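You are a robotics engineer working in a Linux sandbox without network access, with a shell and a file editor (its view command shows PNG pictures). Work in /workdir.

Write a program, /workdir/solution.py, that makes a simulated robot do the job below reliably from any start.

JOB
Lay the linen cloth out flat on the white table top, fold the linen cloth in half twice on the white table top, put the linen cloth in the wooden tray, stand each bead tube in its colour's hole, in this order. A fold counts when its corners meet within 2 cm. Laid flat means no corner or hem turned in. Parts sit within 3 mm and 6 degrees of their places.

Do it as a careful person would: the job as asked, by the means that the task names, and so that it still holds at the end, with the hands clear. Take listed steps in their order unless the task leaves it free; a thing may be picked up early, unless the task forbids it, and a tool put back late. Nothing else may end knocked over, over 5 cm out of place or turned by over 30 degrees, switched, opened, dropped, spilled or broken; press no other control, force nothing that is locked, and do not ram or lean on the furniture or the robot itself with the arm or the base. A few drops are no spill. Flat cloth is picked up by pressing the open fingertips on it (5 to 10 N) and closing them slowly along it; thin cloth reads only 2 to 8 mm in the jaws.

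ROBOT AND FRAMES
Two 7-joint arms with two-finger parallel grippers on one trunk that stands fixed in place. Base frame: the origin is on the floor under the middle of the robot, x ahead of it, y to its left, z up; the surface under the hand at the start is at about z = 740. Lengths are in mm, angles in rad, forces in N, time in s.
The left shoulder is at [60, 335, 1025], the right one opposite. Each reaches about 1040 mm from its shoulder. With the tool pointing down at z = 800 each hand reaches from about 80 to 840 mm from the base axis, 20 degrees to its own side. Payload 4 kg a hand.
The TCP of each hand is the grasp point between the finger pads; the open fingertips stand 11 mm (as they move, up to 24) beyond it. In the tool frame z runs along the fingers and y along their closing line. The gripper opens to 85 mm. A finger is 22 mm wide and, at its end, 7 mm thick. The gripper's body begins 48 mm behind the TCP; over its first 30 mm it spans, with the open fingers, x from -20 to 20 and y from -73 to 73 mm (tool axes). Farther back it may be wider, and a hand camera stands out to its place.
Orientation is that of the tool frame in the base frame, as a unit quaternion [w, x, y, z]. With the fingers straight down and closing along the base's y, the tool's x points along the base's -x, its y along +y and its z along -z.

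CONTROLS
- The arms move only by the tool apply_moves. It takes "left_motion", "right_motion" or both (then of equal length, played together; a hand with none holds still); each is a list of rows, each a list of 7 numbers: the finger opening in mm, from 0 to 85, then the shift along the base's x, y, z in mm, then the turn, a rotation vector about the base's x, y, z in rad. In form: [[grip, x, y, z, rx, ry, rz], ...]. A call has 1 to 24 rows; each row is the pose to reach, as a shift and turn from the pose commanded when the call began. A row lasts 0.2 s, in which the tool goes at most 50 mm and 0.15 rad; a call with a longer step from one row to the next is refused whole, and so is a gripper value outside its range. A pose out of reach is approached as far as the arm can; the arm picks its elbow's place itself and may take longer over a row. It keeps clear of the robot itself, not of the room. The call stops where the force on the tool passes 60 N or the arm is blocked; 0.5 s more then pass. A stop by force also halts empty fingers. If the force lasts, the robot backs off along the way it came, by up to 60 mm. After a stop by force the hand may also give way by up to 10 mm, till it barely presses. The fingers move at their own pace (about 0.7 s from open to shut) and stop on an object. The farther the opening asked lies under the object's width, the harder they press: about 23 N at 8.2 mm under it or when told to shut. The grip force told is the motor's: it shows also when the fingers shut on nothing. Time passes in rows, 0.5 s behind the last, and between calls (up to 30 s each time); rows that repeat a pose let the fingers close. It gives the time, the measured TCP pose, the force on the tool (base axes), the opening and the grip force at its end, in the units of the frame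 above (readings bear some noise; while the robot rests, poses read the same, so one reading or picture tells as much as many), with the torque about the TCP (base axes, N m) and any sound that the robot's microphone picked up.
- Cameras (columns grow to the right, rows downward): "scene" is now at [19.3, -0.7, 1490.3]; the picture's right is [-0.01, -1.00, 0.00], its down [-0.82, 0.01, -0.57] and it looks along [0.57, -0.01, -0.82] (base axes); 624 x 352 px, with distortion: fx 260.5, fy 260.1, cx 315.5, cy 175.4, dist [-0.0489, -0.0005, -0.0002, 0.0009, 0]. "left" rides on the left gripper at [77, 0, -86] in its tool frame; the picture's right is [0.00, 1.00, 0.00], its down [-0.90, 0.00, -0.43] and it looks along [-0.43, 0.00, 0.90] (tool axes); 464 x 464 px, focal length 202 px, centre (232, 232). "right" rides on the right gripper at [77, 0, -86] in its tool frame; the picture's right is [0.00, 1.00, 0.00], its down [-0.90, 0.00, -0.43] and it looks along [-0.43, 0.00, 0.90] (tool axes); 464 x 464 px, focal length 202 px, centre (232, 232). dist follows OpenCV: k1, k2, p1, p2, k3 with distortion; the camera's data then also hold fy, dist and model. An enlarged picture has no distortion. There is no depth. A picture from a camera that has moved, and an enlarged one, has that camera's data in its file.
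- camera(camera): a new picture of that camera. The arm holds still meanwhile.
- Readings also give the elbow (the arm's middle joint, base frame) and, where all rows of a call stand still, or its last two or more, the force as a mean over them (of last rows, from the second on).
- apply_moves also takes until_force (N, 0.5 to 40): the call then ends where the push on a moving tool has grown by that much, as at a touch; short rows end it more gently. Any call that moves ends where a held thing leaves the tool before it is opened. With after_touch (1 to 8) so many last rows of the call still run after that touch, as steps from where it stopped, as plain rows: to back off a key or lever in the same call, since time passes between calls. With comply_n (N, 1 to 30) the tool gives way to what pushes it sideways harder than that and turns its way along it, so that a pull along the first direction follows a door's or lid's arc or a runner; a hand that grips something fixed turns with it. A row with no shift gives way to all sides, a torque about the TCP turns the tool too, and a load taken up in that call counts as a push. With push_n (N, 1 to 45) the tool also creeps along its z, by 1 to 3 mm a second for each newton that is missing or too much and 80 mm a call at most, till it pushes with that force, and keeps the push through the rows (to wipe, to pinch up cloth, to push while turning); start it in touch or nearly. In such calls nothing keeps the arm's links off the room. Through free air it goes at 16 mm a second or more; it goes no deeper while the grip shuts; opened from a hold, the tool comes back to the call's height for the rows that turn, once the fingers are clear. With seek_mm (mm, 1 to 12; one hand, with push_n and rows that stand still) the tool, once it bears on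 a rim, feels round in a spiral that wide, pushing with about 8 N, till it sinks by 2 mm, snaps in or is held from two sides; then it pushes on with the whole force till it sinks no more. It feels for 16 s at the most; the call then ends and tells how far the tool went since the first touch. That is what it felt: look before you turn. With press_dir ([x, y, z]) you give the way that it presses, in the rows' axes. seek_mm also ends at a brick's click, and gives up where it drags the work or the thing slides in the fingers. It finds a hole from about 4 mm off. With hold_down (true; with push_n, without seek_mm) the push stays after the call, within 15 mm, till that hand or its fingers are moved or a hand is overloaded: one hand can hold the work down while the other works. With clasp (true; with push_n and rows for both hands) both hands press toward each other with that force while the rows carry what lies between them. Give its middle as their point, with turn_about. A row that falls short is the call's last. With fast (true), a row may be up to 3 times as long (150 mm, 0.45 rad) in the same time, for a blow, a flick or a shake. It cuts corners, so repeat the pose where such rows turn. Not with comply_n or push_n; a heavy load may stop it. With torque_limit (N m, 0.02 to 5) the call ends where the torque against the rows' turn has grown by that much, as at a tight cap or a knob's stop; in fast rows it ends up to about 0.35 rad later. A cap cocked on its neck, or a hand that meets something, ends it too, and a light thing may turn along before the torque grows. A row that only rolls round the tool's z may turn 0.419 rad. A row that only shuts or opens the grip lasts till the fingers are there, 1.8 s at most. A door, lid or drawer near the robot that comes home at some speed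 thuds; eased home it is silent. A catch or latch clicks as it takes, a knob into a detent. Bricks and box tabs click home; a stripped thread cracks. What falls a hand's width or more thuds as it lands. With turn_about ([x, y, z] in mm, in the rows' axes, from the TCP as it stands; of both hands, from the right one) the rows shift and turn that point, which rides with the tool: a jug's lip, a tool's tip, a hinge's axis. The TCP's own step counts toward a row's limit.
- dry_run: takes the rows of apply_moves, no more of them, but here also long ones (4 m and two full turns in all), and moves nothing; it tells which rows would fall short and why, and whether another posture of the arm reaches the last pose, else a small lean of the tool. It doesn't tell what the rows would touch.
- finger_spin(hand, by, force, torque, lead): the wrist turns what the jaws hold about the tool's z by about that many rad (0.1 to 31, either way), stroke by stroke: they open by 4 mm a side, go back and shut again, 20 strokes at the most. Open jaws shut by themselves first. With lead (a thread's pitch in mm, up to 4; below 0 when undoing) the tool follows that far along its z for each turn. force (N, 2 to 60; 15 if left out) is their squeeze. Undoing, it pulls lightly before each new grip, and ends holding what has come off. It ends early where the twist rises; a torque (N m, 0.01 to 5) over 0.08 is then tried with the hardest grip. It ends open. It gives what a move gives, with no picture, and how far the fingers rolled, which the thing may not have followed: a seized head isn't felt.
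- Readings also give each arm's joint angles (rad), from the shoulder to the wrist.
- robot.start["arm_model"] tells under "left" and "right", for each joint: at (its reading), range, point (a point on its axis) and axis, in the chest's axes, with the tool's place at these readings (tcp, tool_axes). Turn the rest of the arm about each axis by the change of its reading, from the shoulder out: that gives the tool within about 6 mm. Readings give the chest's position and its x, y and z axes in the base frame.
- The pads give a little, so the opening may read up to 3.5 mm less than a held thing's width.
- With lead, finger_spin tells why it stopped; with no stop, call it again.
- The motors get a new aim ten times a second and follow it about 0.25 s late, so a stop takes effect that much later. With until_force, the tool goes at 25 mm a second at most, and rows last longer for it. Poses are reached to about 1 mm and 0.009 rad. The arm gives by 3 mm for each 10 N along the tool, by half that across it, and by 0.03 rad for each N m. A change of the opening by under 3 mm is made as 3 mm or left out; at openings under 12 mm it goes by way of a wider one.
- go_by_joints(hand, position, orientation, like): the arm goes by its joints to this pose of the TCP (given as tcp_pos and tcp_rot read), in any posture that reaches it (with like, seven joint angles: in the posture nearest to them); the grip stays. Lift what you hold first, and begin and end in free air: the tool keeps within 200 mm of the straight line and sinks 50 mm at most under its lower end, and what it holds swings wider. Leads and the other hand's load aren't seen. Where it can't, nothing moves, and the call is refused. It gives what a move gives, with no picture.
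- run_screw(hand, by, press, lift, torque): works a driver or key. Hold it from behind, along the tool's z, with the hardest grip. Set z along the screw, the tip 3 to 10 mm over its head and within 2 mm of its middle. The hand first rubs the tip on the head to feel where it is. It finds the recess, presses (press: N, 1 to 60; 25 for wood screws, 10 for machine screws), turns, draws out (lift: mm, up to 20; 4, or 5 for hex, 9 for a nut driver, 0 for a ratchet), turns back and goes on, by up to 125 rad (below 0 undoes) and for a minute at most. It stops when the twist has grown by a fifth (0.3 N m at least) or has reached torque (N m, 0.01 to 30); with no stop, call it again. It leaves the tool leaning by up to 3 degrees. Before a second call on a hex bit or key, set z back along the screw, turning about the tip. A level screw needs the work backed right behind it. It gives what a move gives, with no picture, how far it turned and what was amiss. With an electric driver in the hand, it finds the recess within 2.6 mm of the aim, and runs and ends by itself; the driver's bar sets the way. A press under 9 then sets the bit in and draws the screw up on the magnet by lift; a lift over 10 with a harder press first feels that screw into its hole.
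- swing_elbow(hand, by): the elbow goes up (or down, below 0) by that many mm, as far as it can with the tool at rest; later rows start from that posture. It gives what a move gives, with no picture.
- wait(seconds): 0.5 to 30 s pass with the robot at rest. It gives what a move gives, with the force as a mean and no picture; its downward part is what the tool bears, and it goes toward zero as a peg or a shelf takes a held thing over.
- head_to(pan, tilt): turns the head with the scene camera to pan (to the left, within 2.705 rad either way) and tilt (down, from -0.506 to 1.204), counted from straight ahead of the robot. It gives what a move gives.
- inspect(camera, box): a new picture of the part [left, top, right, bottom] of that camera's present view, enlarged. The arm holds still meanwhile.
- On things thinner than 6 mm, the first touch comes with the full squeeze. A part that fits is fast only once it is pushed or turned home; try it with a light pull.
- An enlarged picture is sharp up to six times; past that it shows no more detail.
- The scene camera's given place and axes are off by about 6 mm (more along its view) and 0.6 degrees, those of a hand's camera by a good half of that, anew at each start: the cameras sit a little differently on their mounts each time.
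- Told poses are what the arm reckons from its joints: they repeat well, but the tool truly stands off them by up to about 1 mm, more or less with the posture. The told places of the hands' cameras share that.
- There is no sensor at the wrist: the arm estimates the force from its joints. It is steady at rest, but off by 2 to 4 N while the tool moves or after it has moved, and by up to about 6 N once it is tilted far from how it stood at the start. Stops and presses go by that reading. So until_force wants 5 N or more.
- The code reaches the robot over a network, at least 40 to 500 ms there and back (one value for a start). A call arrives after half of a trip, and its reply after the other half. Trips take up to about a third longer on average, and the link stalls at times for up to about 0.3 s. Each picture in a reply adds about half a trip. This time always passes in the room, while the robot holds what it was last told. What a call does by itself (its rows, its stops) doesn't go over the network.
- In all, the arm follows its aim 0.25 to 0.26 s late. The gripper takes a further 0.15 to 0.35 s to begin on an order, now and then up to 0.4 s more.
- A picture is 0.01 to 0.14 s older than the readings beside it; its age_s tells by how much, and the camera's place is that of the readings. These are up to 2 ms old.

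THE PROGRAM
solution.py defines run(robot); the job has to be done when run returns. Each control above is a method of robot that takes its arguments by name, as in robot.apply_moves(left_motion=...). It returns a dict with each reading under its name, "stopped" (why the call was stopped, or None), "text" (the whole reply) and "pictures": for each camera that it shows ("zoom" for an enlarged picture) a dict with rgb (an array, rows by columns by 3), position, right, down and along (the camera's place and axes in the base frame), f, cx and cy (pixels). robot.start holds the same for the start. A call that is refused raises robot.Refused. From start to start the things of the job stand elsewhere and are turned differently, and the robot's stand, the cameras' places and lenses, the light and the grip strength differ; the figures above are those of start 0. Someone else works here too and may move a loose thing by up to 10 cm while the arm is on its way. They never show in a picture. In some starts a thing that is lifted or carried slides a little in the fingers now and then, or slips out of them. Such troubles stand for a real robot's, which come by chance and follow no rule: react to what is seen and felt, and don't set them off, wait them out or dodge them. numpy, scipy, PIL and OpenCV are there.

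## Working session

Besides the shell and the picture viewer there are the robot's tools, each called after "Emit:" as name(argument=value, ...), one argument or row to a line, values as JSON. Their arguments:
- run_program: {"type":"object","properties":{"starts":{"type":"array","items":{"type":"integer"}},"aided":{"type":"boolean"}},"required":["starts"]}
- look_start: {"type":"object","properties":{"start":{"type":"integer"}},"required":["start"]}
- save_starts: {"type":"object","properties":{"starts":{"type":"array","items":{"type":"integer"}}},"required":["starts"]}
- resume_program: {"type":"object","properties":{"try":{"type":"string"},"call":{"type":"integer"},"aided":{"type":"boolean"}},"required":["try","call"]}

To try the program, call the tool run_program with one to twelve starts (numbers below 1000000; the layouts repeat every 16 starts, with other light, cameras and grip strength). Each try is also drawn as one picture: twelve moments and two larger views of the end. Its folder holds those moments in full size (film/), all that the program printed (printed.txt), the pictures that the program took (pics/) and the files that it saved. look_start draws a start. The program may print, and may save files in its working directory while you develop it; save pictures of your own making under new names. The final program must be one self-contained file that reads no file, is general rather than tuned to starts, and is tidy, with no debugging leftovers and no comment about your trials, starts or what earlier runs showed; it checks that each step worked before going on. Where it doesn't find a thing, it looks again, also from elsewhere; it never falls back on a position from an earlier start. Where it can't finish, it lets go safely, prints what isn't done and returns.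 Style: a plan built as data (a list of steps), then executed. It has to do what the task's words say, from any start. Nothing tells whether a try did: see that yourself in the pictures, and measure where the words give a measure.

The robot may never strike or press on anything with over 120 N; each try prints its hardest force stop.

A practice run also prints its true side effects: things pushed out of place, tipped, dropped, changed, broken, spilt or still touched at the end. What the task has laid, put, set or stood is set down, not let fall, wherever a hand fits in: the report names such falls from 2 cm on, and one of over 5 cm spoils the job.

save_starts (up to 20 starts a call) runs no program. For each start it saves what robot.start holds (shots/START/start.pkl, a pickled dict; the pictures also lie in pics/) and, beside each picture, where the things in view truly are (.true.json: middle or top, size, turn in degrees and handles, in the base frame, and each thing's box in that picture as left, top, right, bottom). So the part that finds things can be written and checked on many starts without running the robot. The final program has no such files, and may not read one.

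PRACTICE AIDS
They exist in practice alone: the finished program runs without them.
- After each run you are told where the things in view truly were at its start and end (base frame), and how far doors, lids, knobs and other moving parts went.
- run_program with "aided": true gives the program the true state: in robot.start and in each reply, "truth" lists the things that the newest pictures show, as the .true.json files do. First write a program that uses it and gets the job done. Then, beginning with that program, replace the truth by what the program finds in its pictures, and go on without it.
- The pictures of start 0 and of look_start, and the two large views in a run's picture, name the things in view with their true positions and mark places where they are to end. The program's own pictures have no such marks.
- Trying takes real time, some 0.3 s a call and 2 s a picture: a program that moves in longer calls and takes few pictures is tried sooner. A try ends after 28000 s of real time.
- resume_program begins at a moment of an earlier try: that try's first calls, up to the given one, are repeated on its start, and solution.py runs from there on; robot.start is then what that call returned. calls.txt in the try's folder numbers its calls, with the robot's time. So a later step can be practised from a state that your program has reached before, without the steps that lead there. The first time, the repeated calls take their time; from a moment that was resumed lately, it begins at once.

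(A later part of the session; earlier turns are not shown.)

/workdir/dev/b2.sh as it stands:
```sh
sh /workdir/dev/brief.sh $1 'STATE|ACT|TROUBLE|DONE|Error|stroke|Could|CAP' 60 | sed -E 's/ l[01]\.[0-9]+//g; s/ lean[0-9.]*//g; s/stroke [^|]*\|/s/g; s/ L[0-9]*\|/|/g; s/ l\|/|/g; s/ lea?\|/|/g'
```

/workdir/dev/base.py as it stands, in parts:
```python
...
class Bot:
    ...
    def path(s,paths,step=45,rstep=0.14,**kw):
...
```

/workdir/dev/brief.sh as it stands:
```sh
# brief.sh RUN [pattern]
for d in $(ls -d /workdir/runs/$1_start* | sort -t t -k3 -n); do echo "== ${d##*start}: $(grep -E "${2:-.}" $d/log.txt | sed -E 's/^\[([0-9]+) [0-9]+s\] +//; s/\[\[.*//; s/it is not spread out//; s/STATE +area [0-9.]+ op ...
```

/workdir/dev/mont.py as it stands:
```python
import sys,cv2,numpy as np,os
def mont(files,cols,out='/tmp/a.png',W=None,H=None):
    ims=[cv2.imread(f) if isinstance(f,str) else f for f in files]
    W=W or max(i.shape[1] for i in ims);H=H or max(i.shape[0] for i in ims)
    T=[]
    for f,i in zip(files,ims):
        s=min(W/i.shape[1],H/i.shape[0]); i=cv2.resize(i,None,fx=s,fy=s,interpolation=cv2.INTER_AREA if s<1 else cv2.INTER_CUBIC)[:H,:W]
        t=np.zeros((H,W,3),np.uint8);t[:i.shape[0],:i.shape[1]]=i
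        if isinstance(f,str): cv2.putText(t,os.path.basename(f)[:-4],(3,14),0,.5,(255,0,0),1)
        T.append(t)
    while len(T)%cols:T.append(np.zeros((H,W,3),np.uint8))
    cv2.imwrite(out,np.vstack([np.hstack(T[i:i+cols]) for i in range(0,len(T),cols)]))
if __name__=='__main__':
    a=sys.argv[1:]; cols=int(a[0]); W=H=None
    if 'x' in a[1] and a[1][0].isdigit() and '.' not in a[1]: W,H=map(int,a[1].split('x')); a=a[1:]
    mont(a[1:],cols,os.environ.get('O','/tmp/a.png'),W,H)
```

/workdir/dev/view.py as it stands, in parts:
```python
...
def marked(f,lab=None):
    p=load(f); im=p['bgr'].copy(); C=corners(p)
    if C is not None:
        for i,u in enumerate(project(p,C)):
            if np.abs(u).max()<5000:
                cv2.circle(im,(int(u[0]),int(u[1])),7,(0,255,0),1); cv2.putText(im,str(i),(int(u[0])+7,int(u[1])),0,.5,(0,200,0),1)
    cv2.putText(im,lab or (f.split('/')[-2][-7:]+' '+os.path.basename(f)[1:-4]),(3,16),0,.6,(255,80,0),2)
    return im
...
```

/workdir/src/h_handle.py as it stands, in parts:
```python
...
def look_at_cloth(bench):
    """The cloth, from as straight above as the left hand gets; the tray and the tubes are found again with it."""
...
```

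```bash
cd /workdir; for d in $(ls -d runs/044_start*); do echo "== $d"; grep -E "STEP (fold|put|lay)|tent|frame|Could|in tray|aloft|turn |Error|File|carry" $d/log.txt | sed -E 's/ +/ /g' | grep -v STEP | awk '{k=$0; sub(/^\[[0-9]+ [0-9]+s\]/,"",k); if(k!=p) print; p=k}' | cut -c1-150; done
```

```text
== runs/044_start16
[153 379s] tent [3.1, 2.9] seen [[81.0, 78.0], [83.5, 79.0]] true [ 89.6 82.3 -76.8 -86.4] [ 136.1 -119.9 -137.4 131.3]
[161 401s] frame [287.4 147.9 282.8 111.5] fill 0.99 skew 2.8 {'21': 32, '30': 54}
[161 401s] turn 0.65 [175.2 121. ] [200. 140.]
[168 424s] frame [284.5 149.3 290.6 107.9] fill 1.00 skew 1.0 {'21': 32, '30': 53}
[174 447s] tent [3.6, 9.6] seen [[102.0, 87.0]] true [ 122.1 -78.1 -105.7 86.3] [12.4 65.7 52.4 67.6]
[178 454s] Could not fold the cloth in half again: the right hand fell short of its aim.
[186 472s] frame [233.8 160.4 214.7 111.8] fill 0.97 skew -0.2 {'21': 39, '30': 63}
[186 472s] Could not fold the cloth in half again: the fold is not trim.
[230 579s] tent [2.3, 2.9] seen [[87.0, 79.0], [86.0, 88.5]] true [ 88.8 90. -77.5 -88. ] [ 139.1 -129.6 -139. 133.1]
[233 586s] Could not fold the cloth in half: the ridge did not run along the cloth's middle.
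== runs/044_start17
[117 262s] tent [2.0, 2.3] seen [[104.5, 98.0], [86.0, 90.5]] true [-88.4 86.5 111.2 -90.6] [ 136.3 139.4 -126.2 -137.8]
[120 268s] Could not fold the cloth in half: the ridge did not run along the cloth's middle.
[181 414s] tent [2.3, 2.3] seen [[95.0, 92.0], [83.0, 93.0]] true [-85.3 90.7 99.5 -85.5] [ 134.2 128.7 -136.3 -139.8]
[184 421s] Could not fold the cloth in half: the ridge did not run along the cloth's middle.
== runs/044_start18
== runs/044_start19
[85 223s] tent [2.4, 2.8] seen [[80.0, 84.5], [80.0, 83.5]] true [-83.8 -81.6 88.3 81.2] [-140.5 125.5 132. -136.2]
[93 244s] frame [280.5 122.3 276.6 142.3] fill 1.00 skew 0.5 {'21': 14, '30': 6}
[99 268s] tent [3.2, 9.2] seen [[96.5, 96.0]] true [-98.7 87.3 98.3 -96.7] [60.7 64.2 61.3 58.7]
[109 290s] Could not fold the cloth in half again: the ridge did not run across the cloth's middle.
[113 301s] frame [258.9 126. 244.7 139.8] fill 1.00 skew 1.7 {'21': 16, '30': 4}
[123 325s] frame [277.8 126.9 273.6 138.4] fill 1.00 skew 2.5 {'21': 14, '30': 3}
[129 344s] tent [3.2, 2.8] seen [[88.0, 95.0]] true [-86.6 87.6 98.6 -86.5] [70.5 66.5 63.8 68.5]
[137 368s] frame [139. 143.7 135.3 138.5] fill 1.00 skew 2.9 {'10': 12, '20': 12, '21': 22, '30': 2, '31': 14, '32': 9}
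[137 368s] carry right [-0. 0.] twist 0.8 -1.1302797325739833e-17
[144 394s] aloft {'10': 52, '20': 29, '21': 27, '30': 19, '31': 44, '32': 18}
[152 416s] in tray -2.793997905348334 0.994468289275594 [ 0. 14.6] {'10': 5, '20': 11, '21': 12, '30': 13, '31': 14, '32': 3} 772.0
== runs/044_start20
== runs/044_start21
[115 269s] tent [9.0, 2.9] seen [[99.0, 82.5], [84.0, 86.0]] true [-83.4 -84. 83.6 101.2] [-129.4 139.3 152.3 -117.9]
[118 276s] Could not fold the cloth in half: the ridge did not run along the cloth's middle.
== runs/044_start22
[181 418s] tent [2.4, 2.7] seen [[83.0, 88.0], [82.0, 81.0]] true [ 82.8 81.6 -79.4 -86.5] [-139.5 130.7 133. -133.9]
[189 439s] frame [281.5 134.6 277.3 138. ] fill 1.00 skew -1.9 {'21': 9, '30': 8}
[190 445s] Could not fold the cloth in half again: the left hand fell short of its aim.
[195 456s] frame [281.7 134.9 277. 137.7] fill 1.00 skew -1.8 {'21': 9, '30': 8}
[196 462s] Could not fold the cloth in half again: the left hand fell short of its aim.
[201 475s] frame [281.3 134.6 277.7 138.1] fill 1.00 skew -1.9 {'21': 9, '30': 8}
[202 481s] Could not fold the cloth in half again: the left hand fell short of its aim.
[207 492s] frame [281.2 134.6 277.2 137.8] fill 1.00 skew -1.9 {'21': 9, '30': 8}
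[208 496s] Could not fold the cloth in half again: the left hand fell short of its aim.
[213 506s] frame [281.5 134.6 277. 137.9] fill 1.00 skew -2.0 {'21': 9, '30': 8}
[214 511s] Could not fold the cloth in half again: the left hand fell short of its aim.
[219 522s] frame [281.8 134.7 277.2 138. ] fill 1.00 skew -1.8 {'21': 9, '30': 8}
[220 527s] Could not fold the cloth in half again: the left hand fell short of its aim.
[225 539s] frame [281.3 134.6 276.5 137.8] fill 1.00 skew -1.7 {'21': 9, '30': 8}
[226 544s] Could not fold the cloth in half again: the left hand fell short of its aim.
[231 556s] frame [281.5 134.9 277. 137.9] fill 1.00 skew -1.9 {'21': 9, '30': 8}
[232 561s] Could not fold the cloth in half again: the left hand fell short of its aim.
== runs/044_start24
[210 476s] tent [1.9, 2.4] seen [[84.0, 83.5], [87.0, 81.5]] true [-84.1 -85.1 81.9 88.1] [-133.2 135.9 135.1 -127.1]
[218 496s] frame [272.1 119.8 278.6 140. ] fill 1.00 skew 0.9 {'21': 5, '30': 5}
[219 507s] Could not fold the cloth in half again: the left hand fell short of its aim.
[224 518s] frame [272.7 119.3 277.8 140. ] fill 1.00 skew 0.8 {'21': 5, '30': 5}
[225 523s] Could not fold the cloth in half again: the left hand fell short of its aim.
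[230 534s] frame [272.3 119.6 277.7 139.8] fill 1.00 skew 1.4 {'21': 5, '30': 5}
[231 538s] Could not fold the cloth in half again: the left hand fell short of its aim.
[236 549s] frame [272.6 119.1 277.4 140.1] fill 1.00 skew 1.0 {'21': 5, '30': 5}
[237 554s] Could not fold the cloth in half again: the left hand fell short of its aim.
[242 564s] frame [272.6 119.4 277.8 139.9] fill 1.00 skew 1.1 {'21': 5, '30': 5}
[243 568s] Could not fold the cloth in half again: the left hand fell short of its aim.
[248 580s] frame [272.9 119.6 277.7 140. ] fill 1.00 skew 1.1 {'21': 5, '30': 5}
[249 584s] Could not fold the cloth in half again: the left hand fell short of its aim.
[254 594s] frame [272.4 119.5 277.7 139.9] fill 1.00 skew 1.3 {'21': 5, '30': 5}
[255 599s] Could not fold the cloth in half again: the left hand fell short of its aim.
[260 609s] frame [272.7 119.6 277.8 140. ] fill 1.00 skew 1.3 {'21': 5, '30': 5}
[261 613s] Could not fold the cloth in half again: the left hand fell short of its aim.
== runs/044_start26
[251 614s] tent [2.6, 2.6] seen [[87.0, 82.0], [82.0, 87.0]] true [ 87.6 82.8 -85.2 -85.6] [ 136.9 -129.9 -132.7 132.6]
[259 635s] frame [273.6 120.1 277.8 124.1] fill 1.01 skew 1.0 {'21': 8, '30': 11}
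== runs/044_start28
[163 360s] Could not lay the cloth flat: the cloth was not found.
== runs/044_start29
[108 253s] tent [2.8, 2.8] seen [[85.0, 87.0], [86.0, 86.0]] true [-88.5 -85.7 86.9 88.5] [-131.2 134.8 140.2 -128.4]
[116 275s] frame [278.4 125.5 277.4 122.2] fill 1.00 skew 1.1 {'21': 10, '30': 8}
[116 275s] turn 0.65 [174.4 107.3] [220. 150.]
[124 300s] frame [280. 124.6 279.2 122. ] fill 1.00 skew 1.6 {'21': 9, '30': 8}
[130 323s] tent [3.2, 2.8] seen [[97.0, 90.0]] true [-91.9 80.7 91.9 -92.9] [62.9 65.1 57.6 63. ]
[138 347s] frame [131.5 146.1 127.6 149.8] fill 1.00 skew 5.9 {'10': 24, '20': 22, '21': 21, '30': 10, '31': 25, '32': 15}
[138 347s] carry left [0. 0.] twist 0.8 -1.7487258259040703e-16
[144 363s] aloft {'10': 54, '20': 40, '21': 39, '30': 39, '31': 49, '32': 13}
[153 382s] in tray -5.909971795220457 1.0052082343507627 [-11.1 -12.5] {'10': 29, '20': 43, '21': 18, '30': 43, '31': 19, '32': 3} 769.0
== runs/044_start30
[145 370s] tent [2.5, 3.1] seen [[89.0, 84.0], [86.0, 84.0]] true [ 81.5 87.8 -86.3 -87.6] [ 131.1 -136. -141. 129.1]
[153 393s] frame [279.7 117.8 270.1 141.3] fill 1.00 skew 1.0 {'21': 4, '30': 9}
[159 407s] tent [2.5, 3.7] seen [[87.5, 96.5]] true [ 97.3 -87.5 -88.5 90.4] [59.6 70.1 69.2 63.7]
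[169 430s] Could not fold the cloth in half again: the ridge did not run across the cloth's middle.
[173 440s] frame [270.1 117.8 251.8 140.4] fill 1.01 skew -3.6 {'21': 3, '30': 6}
[183 464s] frame [276. 122.5 269.4 139.1] fill 1.00 skew 0.1 {'21': 2, '30': 7}
[189 485s] tent [2.8, 3.1] seen [[83.0, 97.0]] true [ 97.8 -83.6 -83.6 87.6] [58.1 71.6 71.6 66.9]
[199 508s] Could not fold the cloth in half again: the ridge did not run across the cloth's middle.
[203 519s] frame [266.8 124.5 271.6 138.9] fill 1.00 skew 1.7 {'21': 2, '30': 14}
[209 533s] tent [8.7, 9.9] seen [[88.0, 99.0]] true [ 98.4 -86.3 -87.3 86.9] [65.3 71.4 72.3 72.6]
[219 556s] Could not fold the cloth in half again: the ridge did not run across the cloth's middle.
[223 566s] frame [271.5 122.9 272.2 140.3] fill 1.00 skew 2.2 {'21': 2, '30': 11}
[229 582s] tent [2.8, 11.2] seen [[86.0, 95.0]] true [ 94.3 -85.6 -86.7 84.6] [61.1 67.1 68. 67. ]
[239 604s] Could not fold the cloth in half again: the ridge did not run across the cloth's middle.
[243 614s] frame [256.5 122.6 269.1 140.7] fill 1.00 skew 0.7 {'21': 2, '30': 10}
[253 639s] frame [274.1 123.3 271.5 140.2] fill 1.00 skew 0.4 {'21': 2, '30': 10}
```

```bash
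cd /workdir; sh dev/b2.sh 044 | cut -c1-1500
```

```text
== 16: -> 0.34  |away l c0@6 a87 r c3@1 a89|-> 0.59  |toward l c2@2 a86 r c3@1 a82|-> 0.87  |ss-> 0.9  |ss-> 0.92  |s-> 0.91  |toward l c2@0 a86 r c3@2 a86|-> 0.89  |ss-> 0.93  |ss-> 0.94  |toward l c2@1 a87 r c3@2 a83|-> 0.94 FLAT |-> 0.49  |-> 0.5  |sCould not fold the cloth in half again: the right hand fell |-> 0.4  |Could not fold the cloth in half again: the fold is not trim|-> 0.4  |toward l c2@0 a86 r c3@2 a87|-> 0.91  |ssss-> 0.97 FLAT |Could not fold the cloth in half: the ridge did not run alon|-> 0.78  |toward l c2@1 a86 r c3@2 a86|CAP|
== 17: -> 0.31  |-> 0.31  |away l c0@36 a87 r c3@1 a93|-> 0.6  |away l c3@1 a90 r c2@2 a88|-> 0.85  |away l c2@0 a82 r c1@2 a85|-> 0.98 a corner is turned in |sss-> 0.97 FLAT |Could not fold the cloth in half: the ridge did not run alon|-> 0.87  |ssss-> 0.89  |ssss-> 0.89  |away l c2@3 a83 r c1@0 a86|-> 0.96 FLAT |Could not fold the cloth in half: the ridge did not run alon|-> 0.79  |away l c2@1 a80 r c1@0 a99|-> 0.93  |ssss-> 0.94 FLAT |ssss-> 0.95 FLAT |ssss-> 0.95 FLAT |ssss-> 0.95 FLAT |ssssCAP|
== 18: -> 0.27  |away l c0@23 a124 r c3@2 a95|-> 0.46  |toward l c2@1 a86 r c3@2 a95|-> 0.65  |toward l c2@0 a92 r c3@39 a73|-> 0.7  |toward l c2@0 a89 r c3@22 a78|-> 0.71  |toward l c2@0 a96 r c3@15 a42|-> 0.7  |away l c2@0 a92 r c1@5 a94|-> 0.88  |sss-> 0.93  |sss-> 0.93  |toward l c0@1 a87 r c1@2 a87|-> 0.95  |toward l c1@2 a84 r c2@0 a88|-> 0.94  |away l c0@1 a91 r c3@24 a145|-> 0.94  |toward l c1@1 a80 r c2@1 a82|-> 0.94  |ssss-> 0.94  |away l c0@1 a82 r c3@15 a116|-> 0.95  |sssCAP|
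== 19: -> 0.23  |kite l c2@2 a82|-> 0.25  |away l c3@64 a86 r c2@0 a85|-> 0.65  |toward l c0@1 a89 r c1@0 a93|-> 0.96 FLAT |-> 0.49  |ssCould not fold the cloth in half again: the ridge did not ru|-> 0.45  |ss-> 0.49  |-> 0.27  |-> 0.24  |
== 20: -> 0.23  |kite l c2@2 a83|-> 0.32  |toward l c1@78 a93 r c0@2 a99|-> 0.5  |toward l c1@50 a157 r c3@2 a86|-> 0.45  |toward l c1@2 a91 r c3@65 a134|-> 0.4  |kite l c0@1 a88|-> 0.26  |shake left [178.  236.3]|-> 0.24  |away l c3@53 a90 r c2@98 a85|TROUBLE what was held has left the fingers|-> 0.26  |toward l c0@0 a88 r c2@97 a105|-> 0.45  |away l c0@1 a86 r c1@38 a122|-> 0.9  |sss-> 0.91  |sss-> 0.94  |sss-> 0.94  |toward l c3@2 a92 r c2@0 a89|TROUBLE a move was stopped: stopped in row 9 (left hand): th|-> 0.88  |sss-> 0.92  |toward l c3@2 a82 r c2@0 a83|-> 0.93  |away l c3@2 a85 r c0@2 a89|CAP|
== 21: -> 0.26  |toward l c0@56 a94 r c2@0 a90|-> 0.42  |away l c3@3 a93 r c2@11 a56|-> 0.85  |ssss-> 0.89  |sss-> 0.9  |toward l c0@1 a86 r c1@0 a93|-> 0.96 FLAT |Could not fold the cloth in half: the ridge did not run alon|-> 0.71  |away l c3@2 a93 r c2@1 a84|-> 0.72  |toward l c0@40 a97 r c1@2 a91|-> 0.74  |away l c2@0 a80 r c1@0 a81|TROUBLE a move was stopped: stopped in row 1 (left hand): th|-> 0.74  |away l c0@30 a101 r c3@4 a83|-> 0.67  |toward l c2@24 a95 r c3@3 a74|-> 0.83  |toward l c2@6 a72 r c3@6 a70|-> 0.83  |toward l c3@4 a78 r c0@37 a101|-> 0.83  |away l c3@1 a84 r c2@2 a93|-> 0.81  |away l c2@6 a37 r c1@1 a93|CAP|
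== 22: -> 0.23  |kite l c3@36 a88|-> 0.44  |away l c3@54 a90 r c0@108 a109|-> 0.59  |toward l c2@0 a84 r c1@41 a127|-> 0.82  |ssss-> 0.94  |away l c3@2 a100 r c0@3 a88|-> 0.86  |away l c2@25 a88 r c3@2 a96|TROUBLE what was held has left the fingers|-> 0.79  |away l c0@0 a74 r c1@12 a114|-> 0.92  |sss-> 0.95  |ssss-> 0.98 FLAT |-> 0.52  |Could not fold the cloth in half again: the left hand fell s|-> 0.52  |Could not fold the cloth in half again: the left hand fell s|-> 0.52  |Could not fold the cloth in half again: the left hand fell s|-> 0.52  |Could not fold the cloth in half again: the left hand fell s|-> 0.52  |Could not fold the cloth in half again: the left hand fell s|-> 0.52  |Could not fold the cloth in half again: the left hand fell s|-> 0.52  |Could not fold the cloth in half again: the left hand fell s|-> 0.52  |Could not fold the cloth in half again: the left hand fell s|
== 24: -> 0.27  |away l c3@1 a91 r c2@0 a89|-> 0.7  |away l c2@8 a82 r c1@1 a93|-> 0.84  |away l c1@1 a48 r c0@2 a89|-> 0.83  |away l c2@1 a89 r c1@2 a95|-> 0.94  |ssss-> 0.97 a corner is turned in |sss-> 0.98 a corner is turned in |toward l c3@0 a92 r c0@2 a86|-> 0.91  |away l c3@1 a89 r c2@3 a93|-> 0.94  |sss-> 0.96  |sss-> 0.97 FLAT |ss-> 0.97 FLAT |-> 0.47  |Could not fold the cloth in half again: the left hand fell s|-> 0.47  |Could not fold the cloth in half again: the left hand fell s|-> 0.47  |Could not fold the cloth in half again: the left hand fell s|-> 0.47  |Could not fold the cloth in half again: the left hand fell s|-> 0.47  |Could not fold the cloth in half again: the left hand fell s|-> 0.47  |Could not fold the cloth in half again: the left hand fell s|-> 0.47  |Could not fold the cloth in half again: the left hand fell s|-> 0.47  |Could not fold the cloth in half again: the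 left hand fell s|
== 26: -> 0.29  |toward l c0@39 a95 r c2@51 a91|-> 0.51  |away l c3@2 a92 r c2@48 a62|TROUBLE the pinch came up empty|-> 0.49  |toward l c0@9 a86 r c2@16 a145|-> 0.45  |kite l c3@2 a80|TROUBLE the pinch came up empty|-> 0.46  |shake left [76.1 70.2]|-> 0.27  |kite l c3@11 a109|-> 0.46  |away l c3@13 a82 r c1@27 a159|-> 0.43  |toward l c3@12 a70 r c0@1 a89|-> 0.43  |kite l c0@0 a86|-> 0.22  |shake left [165.7 291.2]|-> 0.23  |kite l c1@1 a102|-> 0.36  |away l c3@42 a141 r c1@13 a84|-> 0.51  |toward l c3@12 a99 r c0@2 a87|-> 0.85  |away l c1@8 a86 r c0@0 a90|-> 0.95 FLAT |-> 0.46  |CAP|
== 28: -> 0.28  |toward l c0@3 a87 r c2@0 a90|-> 0.38  |away l c3@52 a94 r c2@21 a158|-> 0.67  |toward l c0@55 a103 r c1@1 a92|-> 0.68  |away l c2@2 a89 r c1@0 a86|-> 0.86  |toward l c2@2 a92 r c3@16 a100|-> 0.81  |away l c2@2 a80 r c1@4 a86|-> 0.86  |ssss-> 0.87  |away l c1@2 a89 r c0@39 a88|TROUBLE the left hand fell short of its aim|Could not lay the cloth flat: the cloth was not found.|-> 0.32  |away l c0@32 a50 r c2@3 a78|-> 0.29  |toward l c0@45 a81 r c3@79 a99|-> 0.34  |kite l c3@58 a85|-> 0.29  |shake left [197.2 276.2]|-> 0.24  |away l c2@3 a23 r c0@89 a85|-> 0.45  |away l c2@3 a40 r c0@21 a69|-> 0.44  |toward l c3@0 a123 r c0@24 a84|CAP|
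== 29: -> 0.24  |-> 0.24  |toward l c0@42 a83 r c2@1 a84|-> 0.41  |away l c3@2 a93 r c2@2 a41|TROUBLE the corner is not where it was|-> 0.41  |away l c3@2 a93 r c2@3 a25|-> 0.85  |ssss-> 0.96 FLAT |-> 0.46  |-> 0.47  |-> 0.26  |-> 0.25  |
== 30: -> 0.24  |kite l c3@2 a87|-> 0.35  |away l c3@16 a73 r c0@60 a121|-> 0.47  |toward l c3@0 a90 r c0@1 a81|-> 0.78  |away l c1@8 a99 r c0@1 a90|TROUBLE the pinch came up empty|-> 0.75  |away l c1@8 a68 r c0@11 a44|-> 0.89  |ssss-> 0.97 FLAT |ssss-> 0.97 FLAT |-> 0.48  |ssCould not fold the cloth in half again: the ridge did not ru|-> 0.46  |ss-> 0.48  |ssCould not fold the cloth in half again: the ridge did not ru|-> 0.48  |ssCould not fold the cloth in half again: the ridge did not ru|-> 0.49  |ssCould not fold the cloth in half again: the ridge did not ru|-> 0.47  |ss-> 0.49  |CAP|
```

```bash
cd /workdir; grep -E "SHORT|STOPPED" runs/044_start*/log.txt | sed -E 's/runs\/044_//; s/\/log.txt//' | cut -c1-330 | awk '{k=$1; c[k]++; if(c[k]<=4) print}'; sed -n '/^\[178 /,/^\[191 /p' runs/044_start22/log.txt | cut -c1-250
```

```text
start16:[178 454s] SHORT ['right hand out of reach, approached as far as the arm can: row 4 (row 4: the arm would meet the other arm; short by 37.0 mm and 0.017 rad)']
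start16:[179 455s] SHORT ['right hand out of reach, approached as far as the arm can: row 1 (row 1: the arm would meet the other arm; short by 39.0 mm and 0.017 rad)']
start16:[181 456s] SHORT ['right hand out of reach, approached as far as the arm can: row 1 (row 1: the arm would meet the other arm; short by 39.0 mm and 0.017 rad)']
start20:[126 326s] STOPPED stopped in row 18 (right hand): the held thing left the tool; the commanded pose is now the measured one
start20:[215 550s] STOPPED stopped in row 9 (left hand): the arm was blocked (forearm on the other arm); the commanded pose is now the measured one
start21:[162 381s] STOPPED stopped in row 1 (left hand): the arm was blocked (arm near the other arm); the commanded pose is now the measured one
start21:[162 381s] SHORT ['left hand out of reach, approached as far as the arm can: row 1 (row 1: the arm would meet the other arm; short by 13.0 mm and 0.0 rad)', 'right hand out of reach, approached as far as the arm can: row 1 (row 1: the arm would meet the other arm; short by 20.0 mm and 0.0 rad)']
start21:[163 384s] SHORT ['left hand out of reach, approached as far as the arm can: row 10 (row 10: the arm would meet the other arm; short by 41.0 mm and 0.105 rad)']
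start22:[116 265s] STOPPED stopped in row 2 (right hand): the held thing left the tool; the commanded pose is now the measured one
start22:[190 445s] SHORT ['right hand out of reach, approached as far as the arm can: row 15 (row 15: the arm would meet the other arm; short by 39.0 mm and 0.017 rad)']
start22:[196 462s] SHORT ['right hand out of reach, approached as far as the arm can: row 16 (row 16: the arm would meet the other arm; short by 41.0 mm and 0.017 rad)']
start22:[202 481s] SHORT ['right hand out of reach, approached as far as the arm can: row 15 (row 15: the arm would meet the other arm; short by 39.0 mm and 0.017 rad)']
start22:[208 496s] SHORT ['right hand out of reach, approached as far as the arm can: row 15 (row 15: the arm would meet the other arm; short by 39.0 mm and 0.017 rad)']
start22:[214 511s] SHORT ['right hand out of reach, approached as far as the arm can: row 15 (row 15: the arm would meet the other arm; short by 39.0 mm and 0.017 rad)']
start22:[220 527s] SHORT ['right hand out of reach, approached as far as the arm can: row 15 (row 15: the arm would meet the other arm; short by 39.0 mm and 0.017 rad)']
start22:[226 544s] SHORT ['right hand out of reach, approached as far as the arm can: row 15 (row 15: the arm would meet the other arm; short by 39.0 mm and 0.017 rad)']
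start22:[232 561s] SHORT ['right hand out of reach, approached as far as the arm can: row 15 (row 15: the arm would meet the other arm; short by 39.0 mm and 0.017 rad)']
start24:[219 507s] SHORT ['right hand out of reach, approached as far as the arm can: row 15 (row 15: the arm would meet the other arm; short by 12.0 mm and 0.0 rad)']
start24:[225 523s] SHORT ['right hand out of reach, approached as far as the arm can: row 15 (row 15: the arm would meet the other arm; short by 36.0 mm and 0.017 rad)']
start24:[231 538s] SHORT ['right hand out of reach, approached as far as the arm can: row 15 (row 15: the arm would meet the other arm; short by 33.0 mm and 0.017 rad)']
start24:[237 554s] SHORT ['right hand out of reach, approached as far as the arm can: row 15 (row 15: the arm would meet the other arm; short by 33.0 mm and 0.017 rad)']
start24:[243 568s] SHORT ['right hand out of reach, approached as far as the arm can: row 15 (row 15: the arm would meet the other arm; short by 33.0 mm and 0.017 rad)']
start24:[249 584s] SHORT ['right hand out of reach, approached as far as the arm can: row 15 (row 15: the arm would meet the other arm; short by 35.0 mm and 0.017 rad)']
start24:[255 599s] SHORT ['right hand out of reach, approached as far as the arm can: row 15 (row 15: the arm would meet the other arm; short by 32.0 mm and 0.017 rad)']
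start24:[261 613s] SHORT ['right hand out of reach, approached as far as the arm can: row 15 (row 15: the arm would meet the other arm; short by 32.0 mm and 0.017 rad)']
start28:[155 338s] SHORT ['right hand out of reach, approached as far as the arm can: row 2 (row 2: the arm would meet the other arm; short by 29.0 mm and 0.0 rad)']
start28:[156 339s] SHORT ['right hand out of reach, approached as far as the arm can: row 2 (row 2: the arm would meet the other arm; short by 15.0 mm and 0.0 rad)']
start28:[157 340s] SHORT ['right hand out of reach, approached as far as the arm can: row 1 (row 1: the arm would meet the other arm; short by 16.0 mm and 0.0 rad)']
start28:[158 341s] STOPPED stopped in row 6 (left hand): the held thing left the tool; the commanded pose is now the measured one
[178 417s] pinched [('left', 2.4), ('right', 2.7)]
[181 418s]   tent [2.4, 2.7] seen [[83.0, 88.0], [82.0, 81.0]] true [ 82.8  81.6 -79.4 -86.5] [-139.5  130.7  133.  -133.9]
[189 439s] STATE area 0.5 open 0.52  [[28, 48, 1], [302, 43, 10], [303, 51, 15], [36, 46, 2]]
[189 439s]   frame [281.5 134.6 277.3 138. ] fill 1.00 skew -1.9 {'21': 9, '30': 8}
[189 439s] STEP fold the cloth in half again
[189 439s]   frame [281.5 134.6 277.3 138. ] fill 1.00 skew -1.9 {'21': 9, '30': 8}
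[190 445s] SHORT ['right hand out of reach, approached as far as the arm can: row 15 (row 15: the arm would meet the other arm; short by 39.0 mm and 0.017 rad)']
[190 445s] Could not fold the cloth in half again: the left hand fell short of its aim.
[192 452s] STEP fold the cloth in half again
[195 456s] STATE area 0.5 open 0.52  [[28, 48, 1], [302, 43, 10], [303, 51, 15], [36, 46, 2]]
[195 456s]   frame [281.7 134.9 277.  137.7] fill 1.00 skew -1.8 {'21': 9, '30': 8}
[196 462s] SHORT ['right hand out of reach, approached as far as the arm can: row 16 (row 16: the arm would meet the other arm; short by 41.0 mm and 0.017 rad)']
[196 462s] Could not fold the cloth in half again: the left hand fell short of its aim.
[198 470s] STEP fold the cloth in half again
[201 475s] STATE area 0.5 open 0.52  [[28, 48, 1], [302, 43, 10], [303, 51, 15], [36, 46, 2]]
[201 475s]   frame [281.3 134.6 277.7 138.1] fill 1.00 skew -1.9 {'21': 9, '30': 8}
[202 481s] SHORT ['right hand out of reach, approached as far as the arm can: row 15 (row 15: the arm would meet the other arm; short by 39.0 mm and 0.017 rad)']
[202 481s] Could not fold the cloth in half again: the left hand fell short of its aim.
[204 488s] STEP fold the cloth in half again
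[207 492s] STATE area 0.5 open 0.52  [[28, 48, 1], [302, 43, 10], [303, 51, 15], [36, 46, 2]]
[207 492s]   frame [281.2 134.6 277.2 137.8] fill 1.00 skew -1.9 {'21': 9, '30': 8}
[208 496s] SHORT ['right hand out of reach, approached as far as the arm can: row 15 (row 15: the arm would meet the other arm; short by 39.0 mm and 0.017 rad)']
[208 496s] Could not fold the cloth in half again: the left hand fell short of its aim.
[210 502s] STEP fold the cloth in half again
[213 506s] STATE area 0.5 open 0.52  [[28, 48, 1], [302, 43, 10], [303, 51, 15], [36, 46, 2]]
[213 506s]   frame [281.5 134.6 277.  137.9] fill 1.00 skew -2.0 {'21': 9, '30': 8}
[214 511s] SHORT ['right hand out of reach, approached as far as the arm can: row 15 (row 15: the arm would meet the other arm; short by 39.0 mm and 0.017 rad)']
[214 511s] Could not fold the cloth in half again: the left hand fell short of its aim.
[216 518s] STEP fold the cloth in half again
[219 522s] STATE area 0.5 open 0.52  [[28, 48, 1], [302, 43, 10], [303, 51, 15], [36, 46, 2]]
[219 522s]   frame [281.8 134.7 277.2 138. ] fill 1.00 skew -1.8 {'21': 9, '30': 8}
[220 527s] SHORT ['right hand out of reach, approached as far as the arm can: row 15 (row 15: the arm would meet the other arm; short by 39.0 mm and 0.017 rad)']
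[220 527s] Could not fold the cloth in half again: the left hand fell short of its aim.
[222 534s] STEP fold the cloth in half again
[225 539s] STATE area 0.5 open 0.52  [[28, 48, 1], [302, 43, 10], [303, 51, 15], [36, 46, 2]]
[225 539s]   frame [281.3 134.6 276.5 137.8] fill 1.00 skew -1.7 {'21': 9, '30': 8}
[226 544s] SHORT ['right hand out of reach, approached as far as the arm can: row 15 (row 15: the arm would meet the other arm; short by 39.0 mm and 0.017 rad)']
[226 544s] Could not fold the cloth in half again: the left hand fell short of its aim.
[228 551s] STEP fold the cloth in half again
[231 556s] STATE area 0.5 open 0.52  [[28, 48, 1], [302, 43, 10], [303, 51, 15], [36, 46, 2]]
[231 556s]   frame [281.5 134.9 277.  137.9] fill 1.00 skew -1.9 {'21': 9, '30': 8}
[232 561s] SHORT ['right hand out of reach, approached as far as the arm can: row 15 (row 15: the arm would meet the other arm; short by 39.0 mm and 0.017 rad)']
[232 561s] Could not fold the cloth in half again: the left hand fell short of its aim.
[234 567s] Not done: fold the cloth in half again; put the cloth in the tray.
```

```bash
cd /workdir; cat dev/states.py dev/view.py; ls runs/044_start18 | head -80
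```

```text
# states.py RUN start...  -> montage of look_at_cloth pictures, one row per start
import sys,glob
sys.path.insert(0,'/workdir/dev')
from view import marked
from mont import mont
import numpy as np
run=sys.argv[1]; pat=sys.argv[2]; cols=int(sys.argv[3]); sz=int(sys.argv[4]); ims=[]
for s in sys.argv[5:]:
    fs=sorted(glob.glob(f'/workdir/runs/{run}_start{s}/d*_{pat}.pkl'))[-cols:]
    row=[marked(f,f's{s} '+f.split('/')[-1][1:4]) for f in fs]
    ims+=row+[np.zeros((10,10,3),np.uint8)]*(cols-len(row))
mont(ims,cols,'/tmp/a.png',sz,sz)
import pickle,glob,cv2,numpy as np,sys,os
sys.path.insert(0,'/workdir/dev')
from base import project
from mont import mont
def load(f):
    p=pickle.load(open(f,'rb')); p['bgr']=cv2.imdecode(p['rgb'],1); p['rgb']=p['bgr'][...,::-1].copy(); return p
def corners(p):
    c=[t for t in (p.get('truth') or []) if t['name']=='linen cloth']
    return np.array(c[0]['own_corners']) if c else None
def marked(f,lab=None):
    p=load(f); im=p['bgr'].copy(); C=corners(p)
    if C is not None:
        for i,u in enumerate(project(p,C)):
            if np.abs(u).max()<5000:
                cv2.circle(im,(int(u[0]),int(u[1])),7,(0,255,0),1); cv2.putText(im,str(i),(int(u[0])+7,int(u[1])),0,.5,(0,200,0),1)
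    cv2.putText(im,lab or (f.split('/')[-2][-7:]+' '+os.path.basename(f)[1:-4]),(3,16),0,.6,(255,80,0),2)
    return im
if __name__=='__main__':
    a=sys.argv[1:]; W,H=map(int,a[1].split('x'))
    mont([marked(f) for f in a[2:]],int(a[0]),os.environ.get('O','/tmp/a.png'),W,H)
calls.txt
d003_find_the_table.pkl
d004_look_over.pkl
d006_sight_rings.pkl
d008_sight_rings.pkl
d010_sight_rings.pkl
d012_calibrate_head_camera.pkl
d014_look_over.pkl
d015_sight_rings.pkl
d016_look_over.pkl
d018_sight_rings.pkl
d020_sight_rings.pkl
d022_sight_rings.pkl
d024_measure_table.pkl
d026_look_over.pkl
d028_look_at_cloth.pkl
d031_take_corners.pkl
d032_take_corners.pkl
d043_look_over.pkl
d045_look_at_cloth.pkl
d048_take_corners.pkl
d049_take_corners.pkl
d060_look_over.pkl
d062_look_at_cloth.pkl
d065_take_corners.pkl
d066_take_corners.pkl
d077_look_over.pkl
d079_look_at_cloth.pkl
d082_take_corners.pkl
d083_take_corners.pkl
d094_look_over.pkl
d096_look_at_cloth.pkl
d099_take_corners.pkl
d100_take_corners.pkl
d112_look_over.pkl
d114_look_at_cloth.pkl
d118_take_corners.pkl
d119_take_corners.pkl
d130_look_over.pkl
d132_look_at_cloth.pkl
d143_look_over.pkl
d145_look_at_cloth.pkl
d156_look_over.pkl
d158_look_at_cloth.pkl
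d162_take_corners.pkl
d163_take_corners.pkl
d174_look_over.pkl
d176_look_at_cloth.pkl
d179_take_corners.pkl
d180_take_corners.pkl
d191_look_over.pkl
d193_look_at_cloth.pkl
d196_take_corners.pkl
d197_take_corners.pkl
d208_look_over.pkl
d209_look_over.pkl
d211_look_at_cloth.pkl
d214_take_corners.pkl
d215_take_corners.pkl
d226_look_over.pkl
d228_look_at_cloth.pkl
d242_look_over.pkl
d244_look_at_cloth.pkl
d247_take_corners.pkl
d248_take_corners.pkl
d259_look_over.pkl
d260_look_over.pkl
d262_look_at_cloth.pkl
film
film.png
log.txt
pics
printed.txt
solution.py
```

```bash
cd /workdir; python3 - <<'E'
import sys,glob
sys.path.insert(0,'dev')
from view import marked
from mont import mont
fs=sorted(glob.glob('runs/044_start18/d*look_at_cloth.pkl'))[-9:]+sorted(glob.glob('runs/044_start20/d*look_at_cloth.pkl'))[-7:]
mont([marked(f) for f in fs],4,'/tmp/a.png',420,420)
E
grep STATE runs/044_start18/log.txt | tail -9;  grep STATE runs/044_start20/log.txt | tail -7
```

```text
[132 316s] STATE area 0.88 open 0.88 it is not spread out [[299, 58, 1], [291, 309, 4], [26, 324, 3], [58, 74, 7]]
[145 347s] STATE area 0.92 open 0.93 it is not spread out [[289, 38, 2], [286, 311, 3], [22, 314, 3], [38, 64, 7]]
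[158 375s] STATE area 0.92 open 0.93 it is not spread out [[289, 29, 3], [286, 304, 4], [21, 306, 3], [39, 59, 6]]
[176 417s] STATE area 0.94 open 0.95 it is not spread out [[25, 16, 3], [282, 4, 10], [312, 264, 3], [61, 261, 10]]
[193 459s] STATE area 0.93 open 0.94 it is not spread out [[-1, 254, 3], [27, 2, 15], [285, 11, 8], [245, 258, 10]]
[211 498s] STATE area 0.93 open 0.94 it is not spread out [[24, 327, 3], [47, 65, 7], [316, 79, 7], [269, 326, 15]]
[228 538s] STATE area 0.93 open 0.94 it is not spread out [[9, 276, 4], [29, 17, 14], [287, 20, 15], [255, 267, 14]]
[244 572s] STATE area 0.94 open 0.94 it is not spread out [[27, 299, 4], [51, 39, 13], [312, 46, 13], [275, 295, 13]]
[262 616s] STATE area 0.95 open 0.95 it is not spread out [[30, 322, 1], [42, 59, 8], [311, 63, 9], [274, 311, 9]]
[170 437s] STATE area 0.89 open 0.9 it is not spread out [[32, 322, 8], [269, 305, 8], [343, 102, 7], [78, 67, 2]]
[183 468s] STATE area 0.91 open 0.91 it is not spread out [[-6, 335, 6], [232, 289, 9], [279, 78, 7], [15, 70, 2]]
[196 502s] STATE area 0.94 open 0.94 it is not spread out [[14, 335, 8], [253, 304, 3], [308, 84, 5], [35, 71, 2]]
[209 538s] STATE area 0.93 open 0.94 it is not spread out [[21, 334, 8], [259, 304, 2], [316, 84, 5], [44, 75, 2]]
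[222 565s] STATE area 0.87 open 0.88 it is not spread out [[22, 335, 7], [262, 294, 4], [309, 81, 11], [49, 78, 2]]
[235 598s] STATE area 0.91 open 0.92 it is not spread out [[25, 331, 8], [261, 300, 2], [318, 78, 9], [48, 73, 2]]
[252 638s] STATE area 0.93 open 0.93 it is not spread out [[10, 279, 9], [244, 241, 2], [287, 20, 8], [19, 14, 1]]
```

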